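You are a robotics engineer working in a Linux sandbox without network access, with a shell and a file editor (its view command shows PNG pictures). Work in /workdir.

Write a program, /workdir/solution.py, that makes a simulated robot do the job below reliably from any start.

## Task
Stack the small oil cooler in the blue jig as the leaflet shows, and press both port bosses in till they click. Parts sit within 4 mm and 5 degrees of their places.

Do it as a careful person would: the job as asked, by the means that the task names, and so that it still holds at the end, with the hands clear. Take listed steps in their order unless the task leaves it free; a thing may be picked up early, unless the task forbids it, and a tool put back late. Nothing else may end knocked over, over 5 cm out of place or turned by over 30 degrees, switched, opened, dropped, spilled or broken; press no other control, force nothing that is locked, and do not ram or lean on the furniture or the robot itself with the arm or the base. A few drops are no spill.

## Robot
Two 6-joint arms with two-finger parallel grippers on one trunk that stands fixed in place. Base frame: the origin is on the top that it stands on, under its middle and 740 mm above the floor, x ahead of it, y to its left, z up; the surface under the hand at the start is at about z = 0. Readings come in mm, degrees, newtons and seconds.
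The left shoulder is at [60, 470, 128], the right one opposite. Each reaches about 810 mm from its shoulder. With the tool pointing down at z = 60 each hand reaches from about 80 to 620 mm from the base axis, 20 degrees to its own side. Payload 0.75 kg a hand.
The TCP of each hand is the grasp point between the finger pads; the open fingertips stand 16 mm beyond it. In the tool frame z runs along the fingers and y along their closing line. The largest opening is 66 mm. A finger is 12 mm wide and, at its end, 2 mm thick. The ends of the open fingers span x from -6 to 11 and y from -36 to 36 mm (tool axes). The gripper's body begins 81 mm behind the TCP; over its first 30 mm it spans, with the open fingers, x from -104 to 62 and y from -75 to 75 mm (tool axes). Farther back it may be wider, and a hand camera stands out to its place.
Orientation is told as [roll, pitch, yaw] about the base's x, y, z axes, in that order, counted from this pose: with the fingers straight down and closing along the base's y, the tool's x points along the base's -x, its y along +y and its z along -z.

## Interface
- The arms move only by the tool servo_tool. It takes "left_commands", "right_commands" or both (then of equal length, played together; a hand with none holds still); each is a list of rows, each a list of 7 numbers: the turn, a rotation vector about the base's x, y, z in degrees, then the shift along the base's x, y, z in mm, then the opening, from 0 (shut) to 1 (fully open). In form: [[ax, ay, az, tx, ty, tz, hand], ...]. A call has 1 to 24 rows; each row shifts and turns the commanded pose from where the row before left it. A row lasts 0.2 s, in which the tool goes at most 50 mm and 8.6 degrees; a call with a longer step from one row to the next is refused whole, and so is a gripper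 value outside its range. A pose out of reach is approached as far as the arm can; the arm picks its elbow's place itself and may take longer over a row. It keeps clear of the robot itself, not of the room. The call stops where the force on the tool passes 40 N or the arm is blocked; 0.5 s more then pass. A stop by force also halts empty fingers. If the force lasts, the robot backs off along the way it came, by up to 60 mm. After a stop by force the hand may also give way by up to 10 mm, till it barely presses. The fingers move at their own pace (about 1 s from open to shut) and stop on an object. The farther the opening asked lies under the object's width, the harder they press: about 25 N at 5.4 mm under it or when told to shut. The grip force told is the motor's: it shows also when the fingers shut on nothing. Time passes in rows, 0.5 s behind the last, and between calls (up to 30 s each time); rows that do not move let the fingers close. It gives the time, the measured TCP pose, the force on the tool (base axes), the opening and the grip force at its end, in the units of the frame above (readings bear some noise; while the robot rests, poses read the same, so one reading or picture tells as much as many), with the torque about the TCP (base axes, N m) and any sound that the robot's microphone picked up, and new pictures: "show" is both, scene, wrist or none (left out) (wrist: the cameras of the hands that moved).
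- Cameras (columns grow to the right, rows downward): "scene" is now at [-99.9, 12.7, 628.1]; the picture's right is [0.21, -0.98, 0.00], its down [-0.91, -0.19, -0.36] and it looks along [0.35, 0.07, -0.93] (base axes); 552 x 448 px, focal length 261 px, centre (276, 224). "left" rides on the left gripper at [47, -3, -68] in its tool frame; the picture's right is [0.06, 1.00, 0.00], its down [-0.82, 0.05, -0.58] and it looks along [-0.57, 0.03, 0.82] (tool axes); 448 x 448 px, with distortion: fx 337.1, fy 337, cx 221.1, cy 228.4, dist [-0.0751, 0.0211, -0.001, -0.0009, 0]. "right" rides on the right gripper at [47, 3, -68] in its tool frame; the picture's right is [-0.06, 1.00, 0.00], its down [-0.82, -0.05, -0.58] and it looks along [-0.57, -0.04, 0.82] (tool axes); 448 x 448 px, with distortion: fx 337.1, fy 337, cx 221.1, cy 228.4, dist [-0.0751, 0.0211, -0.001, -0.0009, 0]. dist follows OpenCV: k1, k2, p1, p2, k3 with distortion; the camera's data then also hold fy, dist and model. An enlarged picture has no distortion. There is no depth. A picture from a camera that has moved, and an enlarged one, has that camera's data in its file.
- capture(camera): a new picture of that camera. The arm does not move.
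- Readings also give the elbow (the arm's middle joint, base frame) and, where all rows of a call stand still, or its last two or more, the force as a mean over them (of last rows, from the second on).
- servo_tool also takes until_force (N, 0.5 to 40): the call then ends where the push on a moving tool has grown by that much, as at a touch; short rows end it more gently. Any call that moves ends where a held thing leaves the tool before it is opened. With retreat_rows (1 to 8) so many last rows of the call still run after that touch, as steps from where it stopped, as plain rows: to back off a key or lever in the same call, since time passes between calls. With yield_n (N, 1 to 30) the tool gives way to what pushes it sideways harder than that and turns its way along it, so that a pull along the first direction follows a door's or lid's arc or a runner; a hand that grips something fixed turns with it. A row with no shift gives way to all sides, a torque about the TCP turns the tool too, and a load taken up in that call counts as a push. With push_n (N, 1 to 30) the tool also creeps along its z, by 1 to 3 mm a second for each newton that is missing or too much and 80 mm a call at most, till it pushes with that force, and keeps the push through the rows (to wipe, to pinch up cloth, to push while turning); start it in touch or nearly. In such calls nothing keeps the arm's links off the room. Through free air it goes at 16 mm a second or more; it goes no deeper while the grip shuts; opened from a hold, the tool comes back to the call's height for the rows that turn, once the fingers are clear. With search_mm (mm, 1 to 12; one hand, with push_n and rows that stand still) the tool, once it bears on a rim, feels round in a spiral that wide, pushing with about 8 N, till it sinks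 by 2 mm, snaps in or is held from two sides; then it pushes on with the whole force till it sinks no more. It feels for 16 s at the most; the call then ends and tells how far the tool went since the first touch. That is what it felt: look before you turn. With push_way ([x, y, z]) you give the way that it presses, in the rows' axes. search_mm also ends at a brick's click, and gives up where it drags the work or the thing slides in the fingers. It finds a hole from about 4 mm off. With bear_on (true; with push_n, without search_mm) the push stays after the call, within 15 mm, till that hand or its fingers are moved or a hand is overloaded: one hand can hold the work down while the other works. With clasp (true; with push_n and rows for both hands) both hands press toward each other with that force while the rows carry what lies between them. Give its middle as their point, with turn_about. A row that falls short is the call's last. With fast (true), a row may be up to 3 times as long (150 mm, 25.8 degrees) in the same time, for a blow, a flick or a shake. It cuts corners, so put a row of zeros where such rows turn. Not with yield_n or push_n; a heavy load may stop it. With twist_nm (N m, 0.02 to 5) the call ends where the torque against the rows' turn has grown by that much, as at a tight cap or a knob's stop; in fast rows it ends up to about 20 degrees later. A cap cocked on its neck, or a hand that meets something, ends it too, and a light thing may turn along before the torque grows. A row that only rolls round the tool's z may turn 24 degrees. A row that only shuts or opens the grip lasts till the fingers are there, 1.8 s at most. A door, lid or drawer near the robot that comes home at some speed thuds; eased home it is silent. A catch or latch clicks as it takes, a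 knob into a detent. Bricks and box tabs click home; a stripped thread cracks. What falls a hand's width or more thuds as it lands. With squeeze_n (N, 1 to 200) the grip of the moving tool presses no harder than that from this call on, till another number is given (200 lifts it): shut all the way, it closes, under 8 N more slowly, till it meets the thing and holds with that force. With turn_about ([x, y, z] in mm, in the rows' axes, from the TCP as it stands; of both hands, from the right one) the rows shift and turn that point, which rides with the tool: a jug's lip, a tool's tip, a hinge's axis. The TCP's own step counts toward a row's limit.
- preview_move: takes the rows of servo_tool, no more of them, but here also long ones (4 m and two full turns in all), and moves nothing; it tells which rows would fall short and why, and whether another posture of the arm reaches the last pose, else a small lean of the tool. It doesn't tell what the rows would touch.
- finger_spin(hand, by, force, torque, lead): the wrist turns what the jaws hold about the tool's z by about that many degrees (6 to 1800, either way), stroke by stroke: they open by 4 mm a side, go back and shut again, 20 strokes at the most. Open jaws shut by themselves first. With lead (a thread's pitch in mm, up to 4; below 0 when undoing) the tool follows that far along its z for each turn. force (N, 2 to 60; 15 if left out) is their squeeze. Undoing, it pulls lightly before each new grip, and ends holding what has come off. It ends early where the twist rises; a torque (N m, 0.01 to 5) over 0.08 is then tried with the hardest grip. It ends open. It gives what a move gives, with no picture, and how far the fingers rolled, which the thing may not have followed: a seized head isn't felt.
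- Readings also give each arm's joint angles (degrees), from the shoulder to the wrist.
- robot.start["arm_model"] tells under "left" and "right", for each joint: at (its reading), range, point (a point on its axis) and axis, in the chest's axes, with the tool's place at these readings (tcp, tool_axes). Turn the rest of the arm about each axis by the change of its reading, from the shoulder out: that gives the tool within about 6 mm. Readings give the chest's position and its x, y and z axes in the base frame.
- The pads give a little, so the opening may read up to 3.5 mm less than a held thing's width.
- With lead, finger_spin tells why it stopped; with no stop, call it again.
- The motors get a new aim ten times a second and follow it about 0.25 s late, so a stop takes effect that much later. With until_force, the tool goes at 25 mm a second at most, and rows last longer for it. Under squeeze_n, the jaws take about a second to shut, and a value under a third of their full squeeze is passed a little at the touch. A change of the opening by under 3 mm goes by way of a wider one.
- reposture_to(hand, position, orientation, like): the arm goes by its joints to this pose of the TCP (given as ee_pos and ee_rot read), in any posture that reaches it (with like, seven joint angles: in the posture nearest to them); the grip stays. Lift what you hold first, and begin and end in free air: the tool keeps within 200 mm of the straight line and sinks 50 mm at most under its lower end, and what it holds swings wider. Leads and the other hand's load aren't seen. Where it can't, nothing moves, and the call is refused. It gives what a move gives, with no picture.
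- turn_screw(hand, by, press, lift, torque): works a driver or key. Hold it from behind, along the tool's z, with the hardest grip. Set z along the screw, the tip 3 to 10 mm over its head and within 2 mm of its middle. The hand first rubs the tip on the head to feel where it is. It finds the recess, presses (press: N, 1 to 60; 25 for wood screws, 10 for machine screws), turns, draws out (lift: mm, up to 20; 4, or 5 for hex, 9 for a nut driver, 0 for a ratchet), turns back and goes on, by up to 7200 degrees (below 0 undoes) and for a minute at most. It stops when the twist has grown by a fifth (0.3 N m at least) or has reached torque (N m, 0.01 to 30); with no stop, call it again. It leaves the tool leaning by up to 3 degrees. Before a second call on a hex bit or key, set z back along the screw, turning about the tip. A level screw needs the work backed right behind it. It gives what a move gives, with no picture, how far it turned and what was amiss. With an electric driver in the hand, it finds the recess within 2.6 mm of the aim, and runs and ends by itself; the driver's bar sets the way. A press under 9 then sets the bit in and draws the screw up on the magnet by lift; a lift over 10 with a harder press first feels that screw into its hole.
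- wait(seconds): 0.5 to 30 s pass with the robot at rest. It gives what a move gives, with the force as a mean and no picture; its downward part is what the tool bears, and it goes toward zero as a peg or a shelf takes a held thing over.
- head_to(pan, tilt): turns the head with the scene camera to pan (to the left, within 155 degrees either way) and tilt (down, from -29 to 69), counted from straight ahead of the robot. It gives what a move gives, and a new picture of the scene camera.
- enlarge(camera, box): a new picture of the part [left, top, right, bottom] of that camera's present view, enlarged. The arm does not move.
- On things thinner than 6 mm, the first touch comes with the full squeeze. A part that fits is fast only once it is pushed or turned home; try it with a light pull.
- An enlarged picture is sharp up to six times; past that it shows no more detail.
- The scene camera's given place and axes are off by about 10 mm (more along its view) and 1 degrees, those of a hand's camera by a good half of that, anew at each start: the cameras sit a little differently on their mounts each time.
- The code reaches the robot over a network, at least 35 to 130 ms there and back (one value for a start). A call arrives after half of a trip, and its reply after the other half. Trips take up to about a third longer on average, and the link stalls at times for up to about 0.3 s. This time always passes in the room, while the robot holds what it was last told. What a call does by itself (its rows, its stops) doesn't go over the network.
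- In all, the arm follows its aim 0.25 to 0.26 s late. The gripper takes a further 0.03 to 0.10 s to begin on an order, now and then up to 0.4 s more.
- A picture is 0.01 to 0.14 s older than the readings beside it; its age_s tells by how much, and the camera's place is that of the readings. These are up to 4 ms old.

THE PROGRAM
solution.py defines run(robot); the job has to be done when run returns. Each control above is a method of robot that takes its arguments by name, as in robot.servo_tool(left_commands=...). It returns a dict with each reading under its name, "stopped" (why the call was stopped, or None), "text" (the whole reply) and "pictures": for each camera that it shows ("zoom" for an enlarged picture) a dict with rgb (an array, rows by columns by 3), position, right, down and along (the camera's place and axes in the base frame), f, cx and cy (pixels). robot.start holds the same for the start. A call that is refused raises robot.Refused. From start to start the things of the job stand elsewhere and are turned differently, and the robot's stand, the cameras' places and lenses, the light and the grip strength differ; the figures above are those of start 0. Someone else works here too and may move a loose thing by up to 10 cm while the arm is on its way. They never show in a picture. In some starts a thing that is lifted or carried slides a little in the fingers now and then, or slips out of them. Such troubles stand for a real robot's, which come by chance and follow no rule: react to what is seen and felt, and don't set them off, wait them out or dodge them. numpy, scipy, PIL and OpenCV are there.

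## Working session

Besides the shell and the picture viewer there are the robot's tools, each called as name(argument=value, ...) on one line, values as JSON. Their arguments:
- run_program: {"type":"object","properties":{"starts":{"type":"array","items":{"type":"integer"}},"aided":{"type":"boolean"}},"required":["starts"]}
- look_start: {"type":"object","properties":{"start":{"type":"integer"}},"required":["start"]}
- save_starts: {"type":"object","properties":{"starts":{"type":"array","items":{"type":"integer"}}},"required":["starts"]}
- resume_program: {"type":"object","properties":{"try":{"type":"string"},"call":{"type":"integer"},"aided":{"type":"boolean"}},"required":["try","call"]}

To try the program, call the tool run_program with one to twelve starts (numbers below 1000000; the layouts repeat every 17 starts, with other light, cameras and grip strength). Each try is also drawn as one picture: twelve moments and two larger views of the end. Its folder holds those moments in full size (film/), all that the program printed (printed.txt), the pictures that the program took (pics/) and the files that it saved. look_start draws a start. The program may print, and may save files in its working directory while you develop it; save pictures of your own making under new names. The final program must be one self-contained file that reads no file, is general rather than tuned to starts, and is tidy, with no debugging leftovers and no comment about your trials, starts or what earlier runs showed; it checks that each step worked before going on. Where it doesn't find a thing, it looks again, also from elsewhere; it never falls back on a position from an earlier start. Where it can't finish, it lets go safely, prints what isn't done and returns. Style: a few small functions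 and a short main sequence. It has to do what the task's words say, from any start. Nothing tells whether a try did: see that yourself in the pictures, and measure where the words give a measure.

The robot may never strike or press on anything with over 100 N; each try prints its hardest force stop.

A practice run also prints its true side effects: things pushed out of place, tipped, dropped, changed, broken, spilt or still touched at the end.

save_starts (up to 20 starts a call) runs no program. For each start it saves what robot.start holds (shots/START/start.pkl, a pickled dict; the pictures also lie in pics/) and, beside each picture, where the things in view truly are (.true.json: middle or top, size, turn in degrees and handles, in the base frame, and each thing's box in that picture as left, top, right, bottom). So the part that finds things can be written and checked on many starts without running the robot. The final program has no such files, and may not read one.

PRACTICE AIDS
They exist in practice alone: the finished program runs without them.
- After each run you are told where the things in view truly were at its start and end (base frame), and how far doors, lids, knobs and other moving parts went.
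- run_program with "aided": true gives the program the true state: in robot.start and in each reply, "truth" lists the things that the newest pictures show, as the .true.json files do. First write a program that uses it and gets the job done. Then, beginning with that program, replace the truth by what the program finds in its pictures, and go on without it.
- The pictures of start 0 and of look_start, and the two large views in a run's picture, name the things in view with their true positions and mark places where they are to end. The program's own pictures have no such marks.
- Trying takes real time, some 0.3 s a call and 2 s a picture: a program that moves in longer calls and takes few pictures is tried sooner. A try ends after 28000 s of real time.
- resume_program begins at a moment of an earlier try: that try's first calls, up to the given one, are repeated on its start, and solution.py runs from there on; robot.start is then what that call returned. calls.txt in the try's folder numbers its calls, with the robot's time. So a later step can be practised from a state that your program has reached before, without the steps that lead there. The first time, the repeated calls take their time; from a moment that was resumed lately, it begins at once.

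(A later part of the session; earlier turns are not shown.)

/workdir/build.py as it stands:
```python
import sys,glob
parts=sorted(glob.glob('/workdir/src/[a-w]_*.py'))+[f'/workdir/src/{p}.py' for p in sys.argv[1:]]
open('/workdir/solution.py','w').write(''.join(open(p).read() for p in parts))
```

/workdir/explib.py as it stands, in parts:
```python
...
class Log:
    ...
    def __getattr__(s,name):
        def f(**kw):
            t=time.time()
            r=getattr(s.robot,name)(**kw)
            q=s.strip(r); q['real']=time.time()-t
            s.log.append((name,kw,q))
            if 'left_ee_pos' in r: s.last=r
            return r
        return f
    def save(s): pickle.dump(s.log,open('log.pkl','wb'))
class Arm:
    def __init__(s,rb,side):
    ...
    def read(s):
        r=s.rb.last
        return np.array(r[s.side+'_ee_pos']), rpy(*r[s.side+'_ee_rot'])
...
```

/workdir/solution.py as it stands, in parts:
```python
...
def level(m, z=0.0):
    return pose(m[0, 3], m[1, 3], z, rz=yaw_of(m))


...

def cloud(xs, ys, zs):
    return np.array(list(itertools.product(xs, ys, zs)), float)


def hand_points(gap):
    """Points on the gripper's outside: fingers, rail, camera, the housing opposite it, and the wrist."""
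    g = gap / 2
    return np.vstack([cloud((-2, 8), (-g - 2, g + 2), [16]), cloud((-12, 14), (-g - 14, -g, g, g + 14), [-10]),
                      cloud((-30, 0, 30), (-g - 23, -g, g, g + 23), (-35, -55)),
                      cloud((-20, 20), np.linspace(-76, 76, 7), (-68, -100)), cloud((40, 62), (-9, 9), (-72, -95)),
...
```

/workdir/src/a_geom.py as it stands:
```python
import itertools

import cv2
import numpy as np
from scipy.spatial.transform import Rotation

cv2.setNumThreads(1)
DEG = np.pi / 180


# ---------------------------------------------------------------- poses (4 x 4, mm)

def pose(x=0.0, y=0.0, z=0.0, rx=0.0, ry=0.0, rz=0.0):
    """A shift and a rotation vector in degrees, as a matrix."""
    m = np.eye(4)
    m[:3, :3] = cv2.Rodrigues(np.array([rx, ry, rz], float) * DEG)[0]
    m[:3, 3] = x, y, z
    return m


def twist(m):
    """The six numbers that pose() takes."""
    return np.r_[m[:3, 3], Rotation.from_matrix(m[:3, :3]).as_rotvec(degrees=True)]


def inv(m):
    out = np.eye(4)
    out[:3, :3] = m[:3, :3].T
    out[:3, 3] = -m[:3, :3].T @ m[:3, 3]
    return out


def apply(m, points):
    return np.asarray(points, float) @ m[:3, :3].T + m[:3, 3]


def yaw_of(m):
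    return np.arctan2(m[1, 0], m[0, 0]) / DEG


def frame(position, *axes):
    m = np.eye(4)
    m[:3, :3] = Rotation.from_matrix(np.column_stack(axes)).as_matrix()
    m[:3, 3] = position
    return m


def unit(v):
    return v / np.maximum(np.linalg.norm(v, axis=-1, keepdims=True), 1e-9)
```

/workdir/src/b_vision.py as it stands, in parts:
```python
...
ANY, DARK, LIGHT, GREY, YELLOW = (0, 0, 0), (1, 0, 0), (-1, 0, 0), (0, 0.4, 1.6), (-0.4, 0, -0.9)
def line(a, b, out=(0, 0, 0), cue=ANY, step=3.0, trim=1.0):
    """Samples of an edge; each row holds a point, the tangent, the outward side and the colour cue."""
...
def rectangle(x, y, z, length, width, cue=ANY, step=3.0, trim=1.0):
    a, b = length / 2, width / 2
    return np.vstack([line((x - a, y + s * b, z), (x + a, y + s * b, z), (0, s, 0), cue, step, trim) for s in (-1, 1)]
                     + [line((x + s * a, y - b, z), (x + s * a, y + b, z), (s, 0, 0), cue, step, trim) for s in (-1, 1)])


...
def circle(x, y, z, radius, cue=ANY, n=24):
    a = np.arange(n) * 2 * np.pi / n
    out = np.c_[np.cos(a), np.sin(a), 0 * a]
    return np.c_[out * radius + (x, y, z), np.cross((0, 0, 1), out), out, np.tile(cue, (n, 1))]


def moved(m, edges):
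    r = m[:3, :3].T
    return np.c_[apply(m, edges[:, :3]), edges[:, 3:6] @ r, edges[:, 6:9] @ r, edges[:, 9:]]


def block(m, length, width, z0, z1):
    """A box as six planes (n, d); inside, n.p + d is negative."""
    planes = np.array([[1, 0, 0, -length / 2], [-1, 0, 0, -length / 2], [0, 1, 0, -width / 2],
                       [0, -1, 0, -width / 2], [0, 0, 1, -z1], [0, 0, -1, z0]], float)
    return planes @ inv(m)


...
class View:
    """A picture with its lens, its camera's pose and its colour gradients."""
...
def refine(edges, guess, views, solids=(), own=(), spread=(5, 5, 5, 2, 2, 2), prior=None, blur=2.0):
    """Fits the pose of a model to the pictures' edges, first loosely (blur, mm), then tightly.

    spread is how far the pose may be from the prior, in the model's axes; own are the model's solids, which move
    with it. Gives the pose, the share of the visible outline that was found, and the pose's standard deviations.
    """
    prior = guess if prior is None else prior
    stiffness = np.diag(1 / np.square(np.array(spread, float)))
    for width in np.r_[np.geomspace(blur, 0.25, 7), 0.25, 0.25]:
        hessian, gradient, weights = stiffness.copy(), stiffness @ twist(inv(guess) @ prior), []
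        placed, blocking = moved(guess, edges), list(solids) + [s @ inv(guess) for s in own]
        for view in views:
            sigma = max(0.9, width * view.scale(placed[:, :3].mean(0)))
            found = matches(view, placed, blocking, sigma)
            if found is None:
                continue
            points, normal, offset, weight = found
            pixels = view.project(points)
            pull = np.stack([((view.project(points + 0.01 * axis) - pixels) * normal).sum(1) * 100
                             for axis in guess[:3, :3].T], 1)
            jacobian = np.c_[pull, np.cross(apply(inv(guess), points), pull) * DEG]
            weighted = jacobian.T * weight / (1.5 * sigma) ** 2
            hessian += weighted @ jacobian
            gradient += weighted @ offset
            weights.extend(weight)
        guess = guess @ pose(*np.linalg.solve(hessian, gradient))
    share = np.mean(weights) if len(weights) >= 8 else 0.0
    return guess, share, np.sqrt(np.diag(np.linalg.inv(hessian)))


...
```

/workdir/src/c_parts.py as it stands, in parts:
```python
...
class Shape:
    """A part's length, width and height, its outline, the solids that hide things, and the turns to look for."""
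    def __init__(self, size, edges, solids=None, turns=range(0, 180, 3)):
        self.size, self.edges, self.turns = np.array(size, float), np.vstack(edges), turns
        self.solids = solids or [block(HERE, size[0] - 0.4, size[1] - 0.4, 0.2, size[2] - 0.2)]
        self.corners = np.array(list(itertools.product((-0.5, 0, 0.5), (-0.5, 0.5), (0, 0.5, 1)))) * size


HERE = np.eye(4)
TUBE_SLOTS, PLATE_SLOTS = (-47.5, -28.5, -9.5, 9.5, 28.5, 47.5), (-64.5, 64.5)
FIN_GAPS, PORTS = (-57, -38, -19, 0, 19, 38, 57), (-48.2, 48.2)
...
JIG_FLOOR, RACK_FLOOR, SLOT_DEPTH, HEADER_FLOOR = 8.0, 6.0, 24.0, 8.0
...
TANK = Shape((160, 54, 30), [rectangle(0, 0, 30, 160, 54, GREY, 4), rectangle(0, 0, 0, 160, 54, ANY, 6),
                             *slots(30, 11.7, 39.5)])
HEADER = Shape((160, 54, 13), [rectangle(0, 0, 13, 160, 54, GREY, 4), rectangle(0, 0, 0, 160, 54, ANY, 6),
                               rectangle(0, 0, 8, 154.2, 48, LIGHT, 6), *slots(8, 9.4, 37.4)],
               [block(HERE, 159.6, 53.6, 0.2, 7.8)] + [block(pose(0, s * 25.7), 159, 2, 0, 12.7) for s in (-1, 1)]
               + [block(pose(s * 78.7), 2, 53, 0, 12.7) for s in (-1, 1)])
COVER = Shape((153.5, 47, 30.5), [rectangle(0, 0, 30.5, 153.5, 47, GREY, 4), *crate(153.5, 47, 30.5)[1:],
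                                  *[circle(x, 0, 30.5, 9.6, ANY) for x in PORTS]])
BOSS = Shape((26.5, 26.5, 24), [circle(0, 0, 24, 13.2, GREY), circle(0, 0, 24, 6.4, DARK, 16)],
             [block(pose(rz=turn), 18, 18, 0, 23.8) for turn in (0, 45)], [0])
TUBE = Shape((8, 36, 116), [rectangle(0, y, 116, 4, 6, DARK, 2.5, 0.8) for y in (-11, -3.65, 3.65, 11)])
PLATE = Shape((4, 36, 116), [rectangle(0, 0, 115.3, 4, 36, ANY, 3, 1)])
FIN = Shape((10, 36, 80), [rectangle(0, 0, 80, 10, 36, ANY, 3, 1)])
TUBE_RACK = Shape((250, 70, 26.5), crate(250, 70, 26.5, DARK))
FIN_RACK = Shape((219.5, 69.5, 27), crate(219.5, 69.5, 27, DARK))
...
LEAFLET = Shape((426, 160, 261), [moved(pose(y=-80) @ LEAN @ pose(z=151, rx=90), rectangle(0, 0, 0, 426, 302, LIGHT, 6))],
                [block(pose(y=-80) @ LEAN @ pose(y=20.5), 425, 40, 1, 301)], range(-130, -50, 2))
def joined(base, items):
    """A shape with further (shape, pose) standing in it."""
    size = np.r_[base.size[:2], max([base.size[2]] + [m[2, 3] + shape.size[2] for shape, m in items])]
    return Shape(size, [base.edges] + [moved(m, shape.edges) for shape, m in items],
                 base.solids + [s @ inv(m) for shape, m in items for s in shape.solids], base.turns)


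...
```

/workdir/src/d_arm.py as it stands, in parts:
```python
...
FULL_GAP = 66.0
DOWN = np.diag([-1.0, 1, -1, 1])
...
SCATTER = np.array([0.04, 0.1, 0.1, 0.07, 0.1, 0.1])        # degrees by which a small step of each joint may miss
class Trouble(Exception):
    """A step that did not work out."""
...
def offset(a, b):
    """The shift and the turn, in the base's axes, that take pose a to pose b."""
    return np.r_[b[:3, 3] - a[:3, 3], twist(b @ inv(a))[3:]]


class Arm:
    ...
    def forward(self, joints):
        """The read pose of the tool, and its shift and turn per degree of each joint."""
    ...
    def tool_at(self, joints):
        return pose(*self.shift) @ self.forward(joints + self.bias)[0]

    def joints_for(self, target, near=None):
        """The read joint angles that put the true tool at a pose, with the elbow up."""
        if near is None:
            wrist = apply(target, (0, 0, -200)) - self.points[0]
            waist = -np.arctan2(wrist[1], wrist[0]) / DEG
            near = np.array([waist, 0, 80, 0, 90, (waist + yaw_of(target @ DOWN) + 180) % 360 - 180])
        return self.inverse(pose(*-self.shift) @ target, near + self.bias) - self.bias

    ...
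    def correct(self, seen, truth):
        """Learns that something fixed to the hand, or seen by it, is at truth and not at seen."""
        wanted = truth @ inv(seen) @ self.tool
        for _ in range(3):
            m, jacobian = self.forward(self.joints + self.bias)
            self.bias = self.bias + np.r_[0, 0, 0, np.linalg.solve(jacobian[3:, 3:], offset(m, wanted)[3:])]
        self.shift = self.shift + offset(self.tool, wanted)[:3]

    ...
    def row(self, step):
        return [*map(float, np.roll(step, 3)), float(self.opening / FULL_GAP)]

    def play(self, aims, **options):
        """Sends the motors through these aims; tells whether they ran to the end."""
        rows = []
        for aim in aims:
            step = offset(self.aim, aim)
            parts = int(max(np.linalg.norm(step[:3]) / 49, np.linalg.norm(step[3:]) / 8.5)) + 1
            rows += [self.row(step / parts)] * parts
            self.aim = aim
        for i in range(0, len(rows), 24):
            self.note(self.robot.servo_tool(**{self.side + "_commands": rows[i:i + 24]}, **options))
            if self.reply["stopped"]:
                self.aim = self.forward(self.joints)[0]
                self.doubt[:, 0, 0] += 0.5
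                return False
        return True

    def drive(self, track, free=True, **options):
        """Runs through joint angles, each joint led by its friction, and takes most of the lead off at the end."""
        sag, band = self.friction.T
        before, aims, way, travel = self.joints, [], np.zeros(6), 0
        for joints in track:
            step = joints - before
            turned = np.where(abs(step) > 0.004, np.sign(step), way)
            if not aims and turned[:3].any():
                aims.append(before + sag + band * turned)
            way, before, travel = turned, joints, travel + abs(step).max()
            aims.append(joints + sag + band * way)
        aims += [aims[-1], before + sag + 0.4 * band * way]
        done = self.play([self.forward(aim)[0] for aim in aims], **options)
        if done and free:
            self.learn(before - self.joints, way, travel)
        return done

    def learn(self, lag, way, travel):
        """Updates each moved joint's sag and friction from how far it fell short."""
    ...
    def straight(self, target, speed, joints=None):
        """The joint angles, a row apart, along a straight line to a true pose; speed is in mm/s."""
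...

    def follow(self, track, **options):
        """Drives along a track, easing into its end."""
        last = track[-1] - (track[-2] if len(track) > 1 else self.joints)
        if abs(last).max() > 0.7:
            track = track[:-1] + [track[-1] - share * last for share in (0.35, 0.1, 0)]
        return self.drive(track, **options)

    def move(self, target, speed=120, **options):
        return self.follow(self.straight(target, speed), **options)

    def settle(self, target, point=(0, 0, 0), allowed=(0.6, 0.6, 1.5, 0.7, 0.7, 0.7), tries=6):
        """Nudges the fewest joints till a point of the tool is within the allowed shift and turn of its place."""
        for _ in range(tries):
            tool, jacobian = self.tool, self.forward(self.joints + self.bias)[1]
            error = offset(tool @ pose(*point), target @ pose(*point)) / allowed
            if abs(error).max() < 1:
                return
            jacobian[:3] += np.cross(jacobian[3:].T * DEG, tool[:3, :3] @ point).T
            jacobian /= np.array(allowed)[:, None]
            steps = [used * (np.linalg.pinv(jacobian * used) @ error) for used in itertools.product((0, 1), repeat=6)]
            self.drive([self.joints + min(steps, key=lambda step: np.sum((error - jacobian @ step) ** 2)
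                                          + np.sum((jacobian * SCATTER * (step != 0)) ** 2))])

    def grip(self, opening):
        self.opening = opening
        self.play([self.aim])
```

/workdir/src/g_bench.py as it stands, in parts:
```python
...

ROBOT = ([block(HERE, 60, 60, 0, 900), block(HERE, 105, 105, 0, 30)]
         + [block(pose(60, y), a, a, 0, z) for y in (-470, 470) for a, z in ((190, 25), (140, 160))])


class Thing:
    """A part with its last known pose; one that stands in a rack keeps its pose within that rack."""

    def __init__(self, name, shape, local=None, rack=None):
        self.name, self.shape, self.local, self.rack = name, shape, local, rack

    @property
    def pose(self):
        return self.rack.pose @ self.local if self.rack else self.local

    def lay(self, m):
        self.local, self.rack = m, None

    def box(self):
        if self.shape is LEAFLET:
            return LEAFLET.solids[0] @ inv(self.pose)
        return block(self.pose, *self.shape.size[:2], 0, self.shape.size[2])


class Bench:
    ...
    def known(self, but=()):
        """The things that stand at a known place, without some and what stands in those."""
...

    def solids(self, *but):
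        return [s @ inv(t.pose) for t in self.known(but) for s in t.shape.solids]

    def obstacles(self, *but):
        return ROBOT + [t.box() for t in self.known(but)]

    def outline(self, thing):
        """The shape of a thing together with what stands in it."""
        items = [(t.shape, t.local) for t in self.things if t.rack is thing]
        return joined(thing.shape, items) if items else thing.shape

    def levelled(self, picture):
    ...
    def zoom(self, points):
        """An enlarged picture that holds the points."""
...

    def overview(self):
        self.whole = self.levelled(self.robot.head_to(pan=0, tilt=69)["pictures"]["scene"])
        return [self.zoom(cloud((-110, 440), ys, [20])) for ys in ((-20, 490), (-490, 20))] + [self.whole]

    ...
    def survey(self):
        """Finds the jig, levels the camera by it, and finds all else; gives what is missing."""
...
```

View /workdir/tmp/a.png

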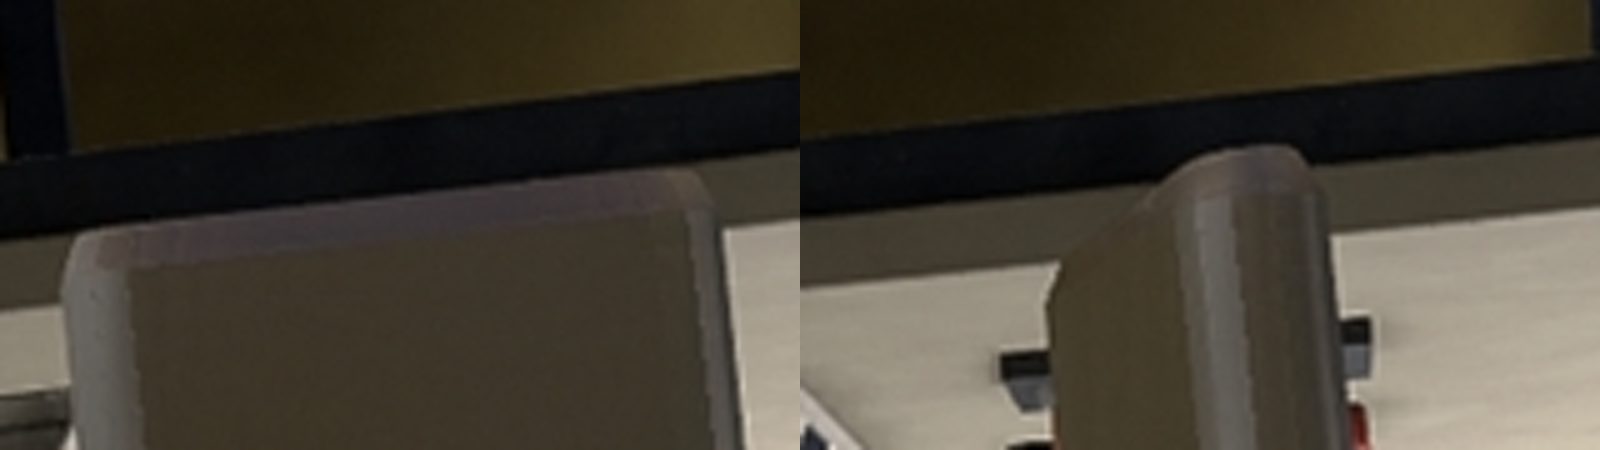

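```bash
cd /workdir; cp -r src src_old1; python3 - <<'EOF'
import re
def sub(f,a,b,n=1):
    s=open('src/'+f).read(); assert a in s,(f,a); open('src/'+f,'w').write(s.replace(a,b) if n==0 else s.replace(a,b,n))
# vision: covariances in and out, several starts
sub('b_vision.py','''    spread is how far the pose may be from the prior, in the model's axes; own are the model's solids, which move
    with it. Gives the pose, the share of the visible outline that was found, and the pose's standard deviations.
    """
    prior = guess if prior is None else prior
    stiffness = np.diag(1 / np.square(np.array(spread, float)))
''','''    spread is how far the pose may be from the prior, in the model's axes; own are the model's solids, which move
    with it. Gives the pose, the share of the visible outline that was found, and the pose's covariance.
    """
    prior = guess if prior is None else prior
    stiffness = np.linalg.inv(covariance(spread))
''')
sub('b_vision.py','''    return guess, share, np.sqrt(np.diag(np.linalg.inv(hessian)))
''','''    return guess, share, np.linalg.inv(stiffness + (hessian - stiffness) / 12)


def covariance(spread):
    return spread if np.ndim(spread) == 2 else np.diag(np.square(np.array(spread, float)))


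def fit(edges, guess, view, solids, own, spread):
    """Like refine, from as many starts as the spread calls for."""
    sizes, ways = np.linalg.eigh(covariance(spread)[:3, :3])
    starts = cloud(*[(0, -1.4 * s, 1.4 * s) if s > 2.4 else [0] for s in np.sqrt(sizes)]) @ ways.T
    starts = starts[abs(starts @ unit((guess[:3, 3] - view.camera[:3, 3]) @ guess[:3, :3])).argsort()][:13]

    def worth(found):
        change = twist(inv(guess) @ found[0])
        return found[1] - 0.01 * change @ np.linalg.solve(covariance(spread), change)

    blur = np.sqrt(sizes[-1]).clip(1.2, 2.5)
    return max((refine(edges, guess @ pose(*s), [view], solids, own, spread, guess, blur) for s in starts), key=worth)
''')
sub('f_hand.py','''def cloud(xs, ys, zs):
    return np.array(list(itertools.product(xs, ys, zs)), float)


''','')
sub('a_geom.py','''def unit(v):''','''def cloud(xs, ys, zs):
    return np.array(list(itertools.product(xs, ys, zs)), float)


def raised(m, height):
    return pose(z=height) @ m


def unit(v):''')
sub('c_parts.py','''        self.corners = np.array(list(itertools.product((-0.5, 0, 0.5), (-0.5, 0.5), (0, 0.5, 1)))) * size
''','''        self.corners = cloud((-0.5, -0.25, 0, 0.25, 0.5), (-0.5, 0, 0.5), (0, 0.5, 1)) * size

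    def outline(self, eye):
        """The edges to look for from a point nearby, in the part's own axes."""
        return self.edges


class Strip(Shape):
    """A tall, thin part with rounded long edges and bevelled ends."""

    def __init__(self, size, edges, radius, bevel):
        length, width, height = size
        super().__init__(size, edges, [block(HERE, length - 0.5, width - 2 * radius - 0.5, 2.5, height - 1),
                                       block(HERE, length - 2 * radius - 0.5, width - 0.5, 2.5, height - 1)])
        self.radius, self.bevel = radius, bevel

    def outline(self, eye):
        middles = np.r_[self.size[:2] / 2 - self.radius, 0]
        toward = unit(eye * (1, 1, 0))
        rim = np.vstack([rectangle(0, 0, 0, *(self.size[:2]), ANY, 2, self.radius),
                         circle(0, 0, 0, self.radius, ANY, 16)[1::2]])
        rim[-8:, :3] += np.sign(rim[-8:, 6:9]) * middles
        steep = rim[:, 6:9] @ eye < 0.43 * eye[2]
        rim[:, :3] += np.where(steep[:, None], (0, 0, 2.3 * self.bevel), -self.bevel * rim[:, 6:9])
        sides = [line(foot + (0, 0, 3), foot + (0, 0, self.size[2] - 3), out)
                 for out in (np.cross(toward, (0, 0, s)) for s in (-1, 1))
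                 for foot in [np.sign(out) * middles + self.radius * out]]
        return np.vstack([self.edges, rim[rim[:, 6:9] @ toward > 0.05], *sides])
''')
sub('c_parts.py','''TUBE = Shape((8, 36, 116), [rectangle(0, y, 116, 4, 6, DARK, 2.5, 0.8) for y in (-11, -3.65, 3.65, 11)])
PLATE = Shape((4, 36, 116), [rectangle(0, 0, 115.3, 4, 36, ANY, 3, 1)])
FIN = Shape((10, 36, 80), [rectangle(0, 0, 80, 10, 36, ANY, 3, 1)])''',
'''TUBE = Strip((8, 36, 116), [rectangle(0, y, 116, 4, 6, DARK, 2.5, 0.8) for y in (-11, -3.65, 3.65, 11)], 3, 1)
PLATE = Strip((4, 36, 116), [rectangle(0, 0, 115.3, 4, 36, ANY, 3, 1)], 0.5, 1)
FIN = Strip((10, 36, 80), [rectangle(0, 0, 80, 10, 36, ANY, 3, 1)], 0.2, 0)''')
sub('d_arm.py','''            if self.reply["stopped"]:
''','''            self.sounds += str(self.reply.get("heard", ""))
            if self.reply["stopped"] or "out of reach" in self.reply["text"]:
''')
sub('d_arm.py','''            if abs(error).max() < 1:
                return
''','''            if abs(error).max() < 1:
                break
''')
sub('d_arm.py','''            self.drive([self.joints + min(steps, key=lambda step: np.sum((error - jacobian @ step) ** 2)
                                          + np.sum((jacobian * SCATTER * (step != 0)) ** 2))])
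''','''            if not self.drive([self.joints + min(steps, key=lambda step: np.sum((error - jacobian @ step) ** 2)
                                                 + np.sum((jacobian * SCATTER * (step != 0)) ** 2))]):
                raise Trouble(f"the {self.side} arm was stopped")
''')
sub('d_arm.py','''    def follow(self, track, **options):
        """Drives along a track, easing into its end."""
        last = track[-1] - (track[-2] if len(track) > 1 else self.joints)
        if abs(last).max() > 0.7:
            track = track[:-1] + [track[-1] - share * last for share in (0.35, 0.1, 0)]
        return self.drive(track, **options)

    def move(self, target, speed=120, **options):
        return self.follow(self.straight(target, speed), **options)
''','''    def follow(self, track, free=True):
        """Drives along a track, easing into its end."""
        last = track[-1] - (track[-2] if len(track) > 1 else self.joints)
        if abs(last).max() > 0.7:
            track = track[:-1] + [track[-1] - share * last for share in (0.35, 0.1, 0)]
        self.drive(track, free)

    def move(self, target, speed=120, free=True):
        self.follow(self.straight(target, speed), free)
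''')
sub('d_arm.py','''            if not self.drive([self.joints + min(steps, key=lambda step: np.sum((error - jacobian @ step) ** 2)
                                                 + np.sum((jacobian * SCATTER * (step != 0)) ** 2))]):
                raise Trouble(f"the {self.side} arm was stopped")
''','''            self.drive([self.joints + min(steps, key=lambda step: np.sum((error - jacobian @ step) ** 2)
                                          + np.sum((jacobian * SCATTER * (step != 0)) ** 2))])
''')
sub('d_arm.py','''        done = self.play([self.forward(aim)[0] for aim in aims], **options)
        if done and free:
            self.learn(before - self.joints, way, travel)
        return done
''','''        if not self.play([self.forward(aim)[0] for aim in aims]):
            raise Trouble(f"the {self.side} arm did not get there: {self.reply['stopped'] or 'out of reach'}")
        if free:
            self.learn(before - self.joints, way, travel)
''')
sub('d_arm.py','def drive(self, track, free=True, **options):','def drive(self, track, free=True):')
EOF
cat > src/f_hand.py <<'EOF'


# ---------------------------------------------------------------- a hand with its camera

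TIP, PAD = np.array([3.0, 0, 16]), np.array([3.0, 0, 11])
BODY = np.vstack([cloud((-20, -7, 7, 20), np.linspace(-76, 76, 9), (-68, -100)),                # rail
                  cloud((30, 40, 51, 62), (-9, 9), (-72, -84, -95)),                            # camera
                  cloud(np.linspace(-108, -50, 6), (-23, 23), (-85, -110, -135)),               # housing opposite it
                  cloud((-35, 35), (-35, 35), (-120, -145, -170, -200, -230))])                 # wrist


def finger_edges(gap):
    """The fingers' outline as their camera sees it, in the tool's axes."""
    edges = []
    for s in (-1, 1):
        near, outer, far = np.array([(8, s * gap / 2, 16), (8, s * (gap / 2 + 1.5), 16), (-1.9, s * gap / 2, 16)])
        edges += [line(outer, outer + (5.15, s * 11.7, -26), (0, s, 1), DARK, 1.5),
                  line(far, far + (-9.45, s * 2.65, -26), (-1, 0, 0), DARK, 1.5), line(near, far, (0, 0, 1), DARK, 1)]
    return np.vstack(edges)


def finger_solids(gap):
    return [np.array([[0, 0, 1, -16.5], [0, 0, -1, -70], [1, 0, 0.3, -13.3], [-1, 0, 0.4, -8.9],
                      [0, -s, 0, gap / 2 - 0.3], [0, s, 0.5, -gap / 2 - 10]]) for s in (-1, 1)]


def body_solids(gap):
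    return ([block(HERE, 46, 156, -102, -66), block(pose(50), 26, 22, -97, -70), block(pose(-64), 92, 50, -137, -83),
             block(HERE, 72, 72, -260, -100)] + [block(pose(y=s * (gap / 2 + 13)), 62, 24, -66, -33) for s in (-1, 1)])


def finger_points(gap):
    g = gap / 2
    return np.vstack([cloud((-2, 8), (-g - 2, g + 2), [16]), cloud((-12, 0, 14), (-g - 14, -g - 2, g + 2, g + 14), [-10]),
                      cloud((-30, -15, 0, 15, 30), (-g - 23, -g - 3, g + 3, g + 23), (-35, -55))])


class Hand(Arm):
    """An arm with its camera's pose in the tool (eye) and the thing that it holds, at the pose hold in the tool."""

    def __init__(self, robot, side):
        super().__init__(robot, side)
        self.eye = inv(self.tool) @ View(robot.start["pictures"][side]).camera
        self.thing, self.hold, self.place, self.fixes = None, None, None, {}

    @property
    def load(self):
        """The pose of the held thing."""
        return self.tool @ self.hold

    def view(self):
        return View(self.robot.capture(camera=self.side)["pictures"][self.side], self.tool @ self.eye)

    def solids(self, whole=False):
        """The fingers, or the whole gripper, as things that hide others."""
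        gap, back = self.gap + (2 if self.thing else 0), inv(self.tool)
        return [s @ back for s in finger_solids(gap) + (body_solids(gap) if whole else [])]

    def find_fingers(self):
        """Measures where the camera sits on the gripper, from the open fingers in its picture."""
        view, edges = self.view(), finger_edges(self.gap)
        view.camera = self.eye
        fits = [refine(edges, pose(*start), [view], spread=(8, 8, 8, 0.3, 0.3, 0.3), prior=HERE, blur=3)
                for start in cloud((-6, 0, 6), (-6, 0, 6), (-6, 6))]
        m, share, _ = max(fits, key=lambda found: found[1])
        if share > 0.75:
            self.eye = inv(m) @ self.eye
        return share > 0.75

    def work_at(self, place):
        """Takes up the corrections that were last found at this place; tells whether there are any."""
        self.fixes[self.place] = self.shift, self.bias
        self.place = place
        self.shift, self.bias = self.fixes.get(place, (self.shift, self.bias))
        return place in self.fixes

    def outside(self):
        """Points on the gripper and on what it holds, in the tool's axes."""
        if not self.thing:
            return np.vstack([BODY, finger_points(self.opening)])
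        return np.vstack([BODY, finger_points(self.gap), apply(self.hold, self.thing.shape.corners)])
EOF
python3 - <<'EOF'
def sub(f,a,b,n=1):
    s=open('/workdir/src/'+f).read(); assert a in s,(f,a); open('/workdir/src/'+f,'w').write(s.replace(a,b,n))
sub('g_bench.py','''ROBOT = ([block(HERE, 60, 60, 0, 900), block(HERE, 105, 105, 0, 30)]
         + [block(pose(60, y), a, a, 0, z) for y in (-470, 470) for a, z in ((190, 25), (140, 160))])
''','''BASES = np.array([(60, -470), (60, 470)])
ROBOT = ([block(HERE, 60, 60, 0, 900), block(HERE, 105, 105, 0, 30)]
         + [block(pose(*base), a, a, 0, z) for base in BASES for a, z in ((190, 12), (130, 160))])
''')
sub('g_bench.py','''    def box(self):
        if self.shape is LEAFLET:
            return LEAFLET.solids[0] @ inv(self.pose)
        return block(self.pose, *self.shape.size[:2], 0, self.shape.size[2])
''','''    def solids(self):
        return [s @ inv(self.pose) for s in self.shape.solids]

    def outline(self, view):
        return moved(self.pose, self.shape.outline(apply(inv(self.pose), view.camera[:3, 3])))
''')
sub('g_bench.py','''        return [s @ inv(t.pose) for t in self.known(but) for s in t.shape.solids]

    def obstacles(self, *but):
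        return ROBOT + [t.box() for t in self.known(but)]

    def outline(self, thing):
        """The shape of a thing together with what stands in it."""
        items = [(t.shape, t.local) for t in self.things if t.rack is thing]
        return joined(thing.shape, items) if items else thing.shape
''','''        return [s for t in self.known(but) for s in t.solids()]

    def group(self, thing):
        """A thing and what stands in it."""
        return [thing] + [t for t in self.things if t.rack is thing]

    def outline(self, thing):
        """The shape of a thing together with what stands in it."""
        items = [(t.shape, t.local) for t in self.group(thing)[1:]]
        return joined(thing.shape, items) if items else thing.shape

    def fit_group(self, thing, view, solids, about, spread):
        """Fits a thing with all in it, as moving with the pose about; gives what fit gives."""
        group = self.group(thing)
        edges = moved(inv(about), np.vstack([t.outline(view) for t in group]))
        return fit(edges, about, view, solids + self.solids(thing), [s @ about for t in group for s in t.solids()], spread)
''')
sub('g_bench.py','''    def overview(self):''','''    def zoom_on(self, shape, m, margin=15):
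        return self.zoom(apply(m, shape.corners + margin * np.sign(shape.corners - (0, 0, 1))))

    def overview(self):''')
sub('g_bench.py','''    """A part with its last known pose; one that stands in a rack keeps its pose within that rack."""''','''    """A part with its last known pose; one that stands in a rack or in the jig keeps its pose within that."""''')
sub('g_bench.py','''    def lay(self, m):
        self.local, self.rack = m, None
''','''    def lay(self, m, rack=None):
        self.local, self.rack = inv(rack.pose) @ m if rack else m, rack
''')
EOF
cat > src/h_plan.py <<'EOF'


# ---------------------------------------------------------------- choosing grasps and routes

# Where the pads may take each part, (along its length, height); the first is the best.
GRIPS = {TANK: [(0, 17), (-22, 17), (22, 17)], HEADER: [(0, 9), (-22, 9), (22, 9)], COVER: [(0, 18), (-18, 18), (18, 18)],
         BOSS: [(0, 19)], TUBE: [(0, 76), (0, 91), (0, 106)], PLATE: [(0, 76), (0, 91), (0, 106)], FIN: [(0, 75)]}
PITCHES = (0, 10, 20, 30, 40, -10, -20)


def clearance(points, obstacles):
    planes = np.array(obstacles)
    return (planes[..., :3] @ points.T + planes[..., 3:]).max(1).min()


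def leeway(hand, joints):
    """Degrees to the nearest joint limit; a stretched elbow and a straight wrist count as limits."""
    return min((joints - hand.limits[0]).min(), (hand.limits[1] - joints).min(), joints[2] - 32, joints[4] - 15)


def posture(hand, tool):
    """The joint angles for a pose, or None where it is not well in reach."""
    try:
        joints = hand.joints_for(tool)
    except Trouble:
        return None
    return joints if leeway(hand, joints) > 6 else None


def sweep(stops, step):
    """Postures at even steps from the first of some through the others."""
    return [q for a, b in zip(stops, stops[1:])
            for q in np.linspace(a, b, int(abs((b - a) / (1, 1, 1.3, 1.8, 1.8, 1.8)).max() / step) + 2)[1:]]


def robot_allows(hand, postures):
    """Asks the robot whether it would go through these postures without meeting itself."""
    aims = [hand.aim] + [hand.forward(q)[0] for q in postures]
    rows = [hand.row(offset(a, b)) for a, b in zip(aims, aims[1:])]
    return "would fall short" not in hand.robot.preview_move(**{hand.side + "_commands": rows})["text"]


def routes(bench, hand, start, goal):
    """Ways from one posture to another, those first that keep hand and load clear of everything."""
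    side = np.sign(hand.points[0, 1])
    over = [posture(hand, raised(hand.tool_at(q), 70)) for q in (start, goal)]
    vias = [[]] + [[q] for q in over if q is not None] + [[q for q in over if q is not None]]
    for x, y, z in ((220, 260, 310), (120, 230, 290), (280, 380, 330)):
        via = posture(hand, pose(x, side * y, z) @ DOWN)
        vias.append([np.r_[via[:3], (start + goal)[3] / 2, via[4], (start + goal)[5] / 2]])
    points, obstacles = hand.outside(), ROBOT + bench.solids()

    def cost(stops):
        track = sweep(stops, 2.5)
        room = np.array([clearance(apply(hand.tool_at(q), points), obstacles) for q in track])
        return 0.15 * len(track) + 2 * (10 - room.min()).clip(0) + 0.1 * (30 - room).clip(0).sum()

    return sorted([[start, *via, goal] for via in vias], key=cost)


def travel(bench, hand, tool):
    """Takes the hand through free air to a pose."""
    for stops in routes(bench, hand, hand.joints, hand.joints_for(tool)):
        track = sweep(stops, 4.0)
        if robot_allows(hand, track[::-1][::len(track) // 20 + 1][::-1]):
            return hand.follow([hand.joints + 0.4 * (track[0] - hand.joints)] + track)
    raise Trouble(f"the {hand.side} arm has no way there")


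def opening_for(shape):
    return min(FULL_GAP, shape.size[1] + 18)


def stations(hand, shape, place, grasp, height, obstacles):
    """For each turn in which the part looks the same at this place: (cost, turn, posture above, posture there)."""
    found = []
    for turn in range(0, 360, 20 if shape is BOSS else 180):
        tool = place @ pose(rz=turn) @ grasp
        body, fingers = (clearance(apply(tool, points), obstacles) for points in (BODY, finger_points(opening_for(shape))))
        low = posture(hand, tool) if body > 7 and fingers > 2 and apply(tool, BODY)[:, 2].min() > 15 else None
        high = posture(hand, raised(tool, height - place[2, 3])) if low is not None else None
        if high is not None:
            tight = max(0, 20 - min(leeway(hand, low), leeway(hand, high))) + max(0, low[2] - 145)
            found.append((max(0, 25 - body) + 2 * max(0, 12 - fingers) + tight + abs(low[5]) / 30, turn, high, low))
    return sorted(found, key=lambda station: station[0])[:4]


def choose(bench, hands, thing, seat):
    """Picks the hand and the grasp by which a part gets to its seat; gives them, the seat's turn and a height to carry at."""
    others = bench.known([thing, bench.leaflet])
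    height = max([t.pose[2, 3] + t.shape.size[2] for t in others if np.linalg.norm((t.pose - seat)[:2, 3]) < 140]
                 + [seat[2, 3]]) + 22
    obstacles, ways = ROBOT + bench.solids(thing), []
    for hand, pitch, (rank, (x, z)) in itertools.product(hands, PITCHES, enumerate(GRIPS[thing.shape])):
        grasp = pose(x, 0, z, ry=-pitch) @ DOWN @ pose(*-PAD)
        starts = stations(hand, thing.shape, thing.pose, grasp, 145, obstacles)
        ends = stations(hand, thing.shape, seat, grasp, height, obstacles) if starts else []
        ways += [(abs(pitch - 4) * 0.6 + 4 * rank + a[0] + b[0], hand, grasp, a, b) for a in starts for b in ends]
    for _, hand, grasp, (_, turn, *start), (_, end_turn, *end) in sorted(ways, key=lambda way: way[0])[:80]:
        tool = hand.tool_at(start[1])
        around = [posture(hand, pose(x, y, -8) @ tool) for x, y in ((14, 0), (0, 14), (-14, 0), (0, -14))]
        if all(q is not None for q in around) and robot_allows(
                hand, sweep([hand.joints, start[0]], 30) + around + sweep([start[1], start[0], *end], 30)):
            thing.local = thing.local @ pose(rz=turn)
            return hand, grasp, end_turn, height
    raise Trouble(f"no hand can take the {thing.name} to its place")
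EOF
cat > src/i_act.py <<'EOF'


# ---------------------------------------------------------------- looking, picking and placing

def park(bench, hand):
    hand.opening = FULL_GAP
    travel(bench, hand, pose(320, hand.points[0, 1], 260, ry=15) @ DOWN)
    hand.work_at(None)


def stand_back(bench, hand):
    """Takes the hand out of the head camera's view of the jig."""
    roll = hand.joints[5]
    joints = hand.joints_for(pose(240, 0.68 * hand.points[0, 1], 280) @ DOWN)
    travel(bench, hand, hand.tool_at(np.r_[joints[:5], roll]))


def go_and_see(bench, hand, thing, yaw):
    """Takes the hand to where its camera sees the whole of a thing, and fits the thing's pose."""
    shape = bench.outline(thing)
    middle = apply(thing.pose, (0, 0, shape.edges[:, 2].mean()))
    for turn, pitch, distance in itertools.product((0, 35, -35, 180), (-10, 0, -25, 15, -40), (2.3, 2.9)):
        sight = hand.eye[:3, 3] + (distance + shape.size[0] / 400) * (TIP - hand.eye[:3, 3])
        tool = pose(*middle, rz=yaw + turn) @ pose(ry=-pitch) @ DOWN @ pose(*-sight)
        joints = posture(hand, tool)
        if (joints is not None and clearance(apply(tool, hand.outside()), ROBOT + bench.solids()) > 25
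                and robot_allows(hand, sweep([hand.joints, joints], 30))):
            travel(bench, hand, tool)
            return locate(shape, thing.pose, [hand.view()], 30, 7, hand.solids() + bench.solids(thing), (8, 3, 3),
                          lifts=(-12, 0, 12))
    raise Trouble(f"no view of the {thing.name}")


def accept(hand, thing, share, seen):
    """Takes over the pose in which the hand's camera has seen a thing on the table."""
    if share < (0.35 if thing.shape in (TUBE_RACK, FIN_RACK) else 0.5):
        raise Trouble(f"the {thing.name} is not where it was")
    hand.correct(seen, level(seen))
    thing.lay(level(seen))


def learn_jig(bench, hand):
    """Ties the hand's readings to the jig's place."""
    hand.work_at(bench.jig)
    yaw = yaw_of(bench.jig.pose @ pose(rz=0 if (bench.jig.pose[1, 0] < 0) == (hand.side == "left") else 180))
    share, seen = go_and_see(bench, hand, bench.jig, yaw)
    if share < 0.4:
        raise Trouble(f"the {hand.side} hand does not see the jig")
    hand.correct(seen, bench.jig.pose)


def slide_out(bench, thing):
    """The shortest slide that frees a part which lies close in at an arm's base."""
    def cost(shift):
        corners = apply(thing.pose, thing.shape.corners) + shift
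        near = np.linalg.norm(corners[:, None, :2] - BASES, axis=2).min()
        return np.linalg.norm(shift) + 5 * max(0, 128 - near) + 5 * max(0, 6 - clearance(corners, bench.solids(thing)))

    return np.zeros(3) if thing.rack else min(cloud(range(-48, 49, 8), range(-48, 49, 8), [0]), key=cost)


def pick(bench, hand, thing, grasp):
    base = thing.rack or thing
    hand.opening = FULL_GAP
    if not hand.work_at(base):
        accept(hand, base, *go_and_see(bench, hand, base, yaw_of(thing.pose)))
    depth = thing.shape.size[2] - apply(grasp, TIP)[2]
    travel(bench, hand, raised(thing.pose @ grasp, depth + 45))
    hand.move(raised(thing.pose @ grasp, depth + 18))
    about = raised(thing.pose, thing.shape.size[2])
    seen, share, _ = bench.fit_group(base, hand.view(), hand.solids(), about, (5, 5, 3, 1, 1, 2))
    accept(hand, base, share, seen @ inv(about) @ base.pose)
    tool, slide = thing.pose @ grasp, slide_out(bench, thing)
    hand.opening = opening_for(thing.shape)
    hand.move(raised(tool, depth + 6), 60)
    hand.settle(raised(tool, depth + 6), TIP, (1.5, 1.5, 4, 1, 1, 1))
    hand.move(tool, 60)
    hand.settle(tool, TIP, (1, 1, 1.2, 0.8, 0.8, 0.8))
    before = thing.pose
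    hand.grip(0)
    dbg(hand, 'gripped')
    if abs(hand.gap - thing.shape.size[1] + 1) > 4:
        raise Trouble(f"the fingers missed the {thing.name}")
    hand.thing, hand.hold = thing, inv(hand.tool) @ before
    thing.lay(None)
    if slide.any():
        hand.move(pose(*slide[:2], 2) @ hand.tool, 40, free=False)
    track = hand.straight(raised(hand.tool, 28), 50)
    hand.follow(track + hand.straight(raised(hand.tool, 145 - before[2, 3]), 150, track[-1]))
    dbg(hand, 'lifted')


def see_held(hand, view, spread):
    """Measures how the part sits in the fingers; gives the covariance of that."""
    shape, pads = hand.thing.shape, pose(*apply(inv(hand.hold), PAD))
    edges = moved(inv(pads), shape.outline(apply(inv(hand.load), view.camera[:3, 3])))
    seen, share, doubt = fit(edges, hand.load @ pads, view, hand.solids(), [s @ pads for s in shape.solids], spread)
    if share > 0.3:
        hand.hold = inv(hand.tool) @ seen @ inv(pads)
    lever = np.eye(6)
    lever[:3, 3:] = np.cross(np.eye(3), pads[:3, 3]) * DEG
    return lever @ doubt @ lever.T


def measure(bench, hand, spread):
    """Finds where the held part is over the jig, by the hand's camera and then by the head's."""
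    shape, view = hand.thing.shape, hand.view()
    doubt = see_held(hand, view, (1, 0.5, 1, 0.5, 1, 0.5))
    load = hand.load
    seen, share, rest = bench.fit_group(bench.jig, view, hand.solids() + [s @ inv(load) for s in shape.solids], load, spread)
    if share > 0.35:
        hand.correct(seen, load)
    doubt += (rest if share > 0.35 else covariance(spread)) + covariance((0.4, 0.4, 0.4, 0.2, 0.2, 0.2))
    load, view = hand.load, bench.zoom_on(shape, hand.load)
    seen, share, _ = fit(shape.outline(apply(inv(load), view.camera[:3, 3])), load, view,
                         hand.solids(True) + bench.solids(), shape.solids, doubt)
    if share > 0.3:
        hand.correct(load, seen)


def align(bench, hand, goal, allowed):
    """Brings the held part to a pose, measuring anew till it is seen there."""
    allowed = np.array(allowed)
    for _ in range(4):
        hand.settle(goal @ inv(hand.hold), hand.hold[:3, 3], 0.75 * allowed)
        measure(bench, hand, (1.2, 1.2, 1, 0.4, 0.4, 0.4))
        dbg(hand, 'hover', goal)
        if abs(offset(hand.load, goal) / allowed).max() < 1:
            break


def lower(hand, goal, speed):
    """Lowers the held part; gives by how much it stays above its goal."""
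    hand.move(goal @ inv(hand.hold), speed, free=False)
    dbg(hand, 'lowered', goal)
    return (hand.load - goal)[2, 3]


def place(bench, hand, seat, entry, height, drop=0):
    thing = hand.thing
    see_held(hand, hand.view(), (2, 1, 2, 1, 2.5, 1))
    hand.work_at(bench.jig)
    travel(bench, hand, raised(seat, height - seat[2, 3]) @ inv(hand.hold))
    hand.move(raised(seat, entry + 14) @ inv(hand.hold))
    measure(bench, hand, (4, 4, 3, 1.2, 1.2, 1.5))
    dbg(hand, 'first', raised(seat, entry + 14))
    for attempt in range(4):
        hand.move(raised(seat, entry + 4) @ inv(hand.hold), 60)
        align(bench, hand, raised(seat, entry + 4), (1, 1, 2, 0.9, 0.9, 1.2))
        if lower(hand, raised(seat, max(entry - 8, drop - 3)), 25) < 4.5:
            break
    else:
        raise Trouble(f"the {thing.name} does not go in")
    lower(hand, raised(seat, drop or -2), 50)
    hand.grip(opening_for(thing.shape))
    hand.thing = None
    thing.lay(seat, bench.jig)
    hand.move(raised(hand.tool, seat[2, 3] + max(thing.shape.size[2], entry) + 20 - apply(hand.tool, TIP)[2]), 80)


def check(bench, hand, thing):
    stand_back(bench, hand)
    seat = thing.pose
    share, seen = locate(thing.shape, seat, [bench.zoom_on(thing.shape, seat)], 8, 2, bench.solids(thing), (0.5, 0.5, 0.5), 0.7)
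    note(thing.name, 'placed', round(share, 2), twist(inv(seat) @ seen))
    if thing.shape in (TANK, HEADER, COVER) and share > 0.6:
        thing.lay(level(seen, seat[2, 3]), bench.jig)


def fit_in(bench, hands, thing, seat, entry, drop=0):
    hand, grasp, turn, height = choose(bench, hands, thing, raised(seat, drop))
    note('==', thing.name, hand.side, twist(grasp @ DOWN)[4].round(), apply(grasp, PAD), turn, height)
    for other in hands:
        if other is not hand and other.place:
            park(bench, other)
    if bench.jig not in hand.fixes and hand.place is not bench.jig:
        learn_jig(bench, hand)
    pick(bench, hand, thing, grasp)
    place(bench, hand, seat @ pose(rz=turn), entry, height, drop)
    check(bench, hand, thing)
EOF
cat > src/j_main.py <<'EOF'


def steps(bench):
    """The leaflet's steps: (part, seat, height of the seat's mouth, height to let go at)."""
    yield bench.tank, raised(bench.jig.pose, JIG_FLOOR), 16, 0
    tank = bench.tank.pose if bench.tank.pose[1, 0] > 0 else bench.tank.pose @ pose(rz=180)
    for things, places in ((bench.tubes, TUBE_SLOTS), (bench.plates, PLATE_SLOTS)):
        for thing, x in zip(sorted(things, key=lambda t: -t.pose[1, 3]), places):
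            yield thing, tank @ pose(x, 0, 30 - SLOT_DEPTH), SLOT_DEPTH, 0
    for thing, x in zip(sorted(bench.fins, key=lambda t: t.pose[1, 3]), FIN_GAPS[::-1]):
        yield thing, tank @ pose(x, 0, 30), 92, 26
    yield bench.header, tank @ pose(z=110), 12, 0
    yield bench.cover, raised(bench.header.pose, HEADER_FLOOR), 5, 0


def prepare(robot):
    bench, hands = Bench(robot), [Hand(robot, side) for side in ("left", "right")]
    for hand in hands:
        park(bench, hand)
        note(hand.find_fingers())
    note([t.name for t in bench.survey()])
    return bench, hands


def run(robot):
    bench, hands = prepare(robot)
    for i, step in enumerate(steps(bench)):
        if i == 11: break
        checkpoint(bench, hands, i)
        fit_in(bench, hands, *step)
EOF
cat > src/x_dbg.py <<'EOF'

# ---- development only
import sys,os,pickle,time,traceback,io; sys.path.insert(0,'/workdir')
from explib import Log
np.set_printoptions(precision=1,suppress=True,linewidth=200)
_log=open('log.txt','w'); _n=[0]; _rb=[None]
def note(*a):
    print(len(_rb[0].log)-1 if _rb[0] else '',*a,file=_log,flush=True)
def dbg(hand,tag,want=None):
    r=hand.reply; s=hand.side
    note(tag,'t',r['time'],'gap',hand.gap,'F',r[s+'_wrist_force'],*(() if want is None else ('err',twist(inv(want)@hand.load))),'fix',hand.shift,hand.bias[3:],hand.sounds)
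os.makedirs('fits',exist_ok=True); os.makedirs('state',exist_ok=True)
_refine,_locate,_scan,_fit=refine,locate,scan,fit; _depth=[0]
def _save(kind,edges,guess,m,share,views,solids,own,extra,sd=''):
    _n[0]+=1; v=views[0]; who=sys._getframe(2).f_code.co_name
    note(f'  fit{_n[0]:03d}',who,round(share,2),twist(inv(guess)@m),sd)
    pickle.dump(dict(kind=kind,who=who,edges=np.float32(edges),guess=guess,m=m,share=share,solids=np.float32(solids),own=own,extra=extra,png=cv2.imencode('.jpg',v.rgb,[cv2.IMWRITE_JPEG_QUALITY,98,cv2.IMWRITE_JPEG_SAMPLING_FACTOR,cv2.IMWRITE_JPEG_SAMPLING_FACTOR_444])[1],camera=v.camera,focal=v.focal,centre=v.centre,dist=v.dist),open(f'fits/{_n[0]:03d}.pkl','wb'))
def refine(edges,guess,views,solids=(),own=(),*a,**k):
    r=_refine(edges,guess,views,solids,own,*a,**k)
    if not _depth[0] and sys._getframe(1).f_code.co_name not in('<listcomp>','find_fingers'): _save('refine',edges,guess,r[0],r[1],views,solids,own,(a,k))
    return r
def fit(edges,guess,view,solids,own,spread):
    _depth[0]+=1; r=_fit(edges,guess,view,solids,own,spread); _depth[0]-=1
    if not _depth[0]: _save('fit',edges,guess,r[0],r[1],[view],solids,own,spread,np.sqrt(np.diag(r[2])))
    return r
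def locate(shape,guess,views,span,turn,solids=(),*a,**k):
    _depth[0]+=1; r=_locate(shape,guess,views,span,turn,solids,*a,**k); _depth[0]-=1
    if not _depth[0]: _save('locate',shape.edges,guess,r[1],r[0],views,solids,shape.solids,(span,turn,a,k))
    return r
def scan(*a,**k):
    _depth[0]+=1; r=_scan(*a,**k); _depth[0]-=1; note('scan',a[0].size,[round(float(s),2) for s in np.sort([s for s,m in r])[::-1][:3]]); return r
def _named(): return {k:v for k,v in globals().items() if isinstance(v,Shape) or k in('Bench','Hand','Thing','View')}
class _P(pickle.Pickler):
    def persistent_id(s,o):
        if o is _rb[0]: return 'robot'
        if isinstance(o,(Shape,type)):
            for k,v in s.names.items():
                if v is o: return k
class _U(pickle.Unpickler):
    def persistent_load(s,k): return _rb[0] if k=='robot' else globals()[k]
def checkpoint(bench,hands,tag):
    bench.whole.lab=bench.whole.slopes=None
    p=_P(open(f'state/{tag}.pkl','wb')); p.names=_named(); p.dump((bench,hands)); note('checkpoint',tag)
def restore(run,tag): return _U(open(f'/workdir/runs/{run}/state/{tag}.pkl','rb')).load()
_run=run
def run(robot):
    _rb[0]=rb=Log(robot); rb.note=note; t=time.process_time()
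    try: _run(rb)
    except Exception: note(traceback.format_exc()); print(traceback.format_exc()[-300:])
    note('cpu',round(time.process_time()-t)); rb.save()
EOF
python3 - <<'EOF'
s=open('/workdir/explib.py').read()
s=s.replace("            if 'left_ee_pos' in r: s.last=r\n","            if 'left_ee_pos' in r: s.last=r\n            for l in r.get('text','').split('\\n'):\n                if 'note' in s.__dict__ and any(w in l for w in ('leant','heard','stopped in','out of reach, app')): s.note('!!',l[:200])\n")
open('/workdir/explib.py','w').write(s)
EOF
python3 build.py x_dbg; python3 -c "import ast;ast.parse(open('/workdir/solution.py').read())"
```

```text
(no output)
```

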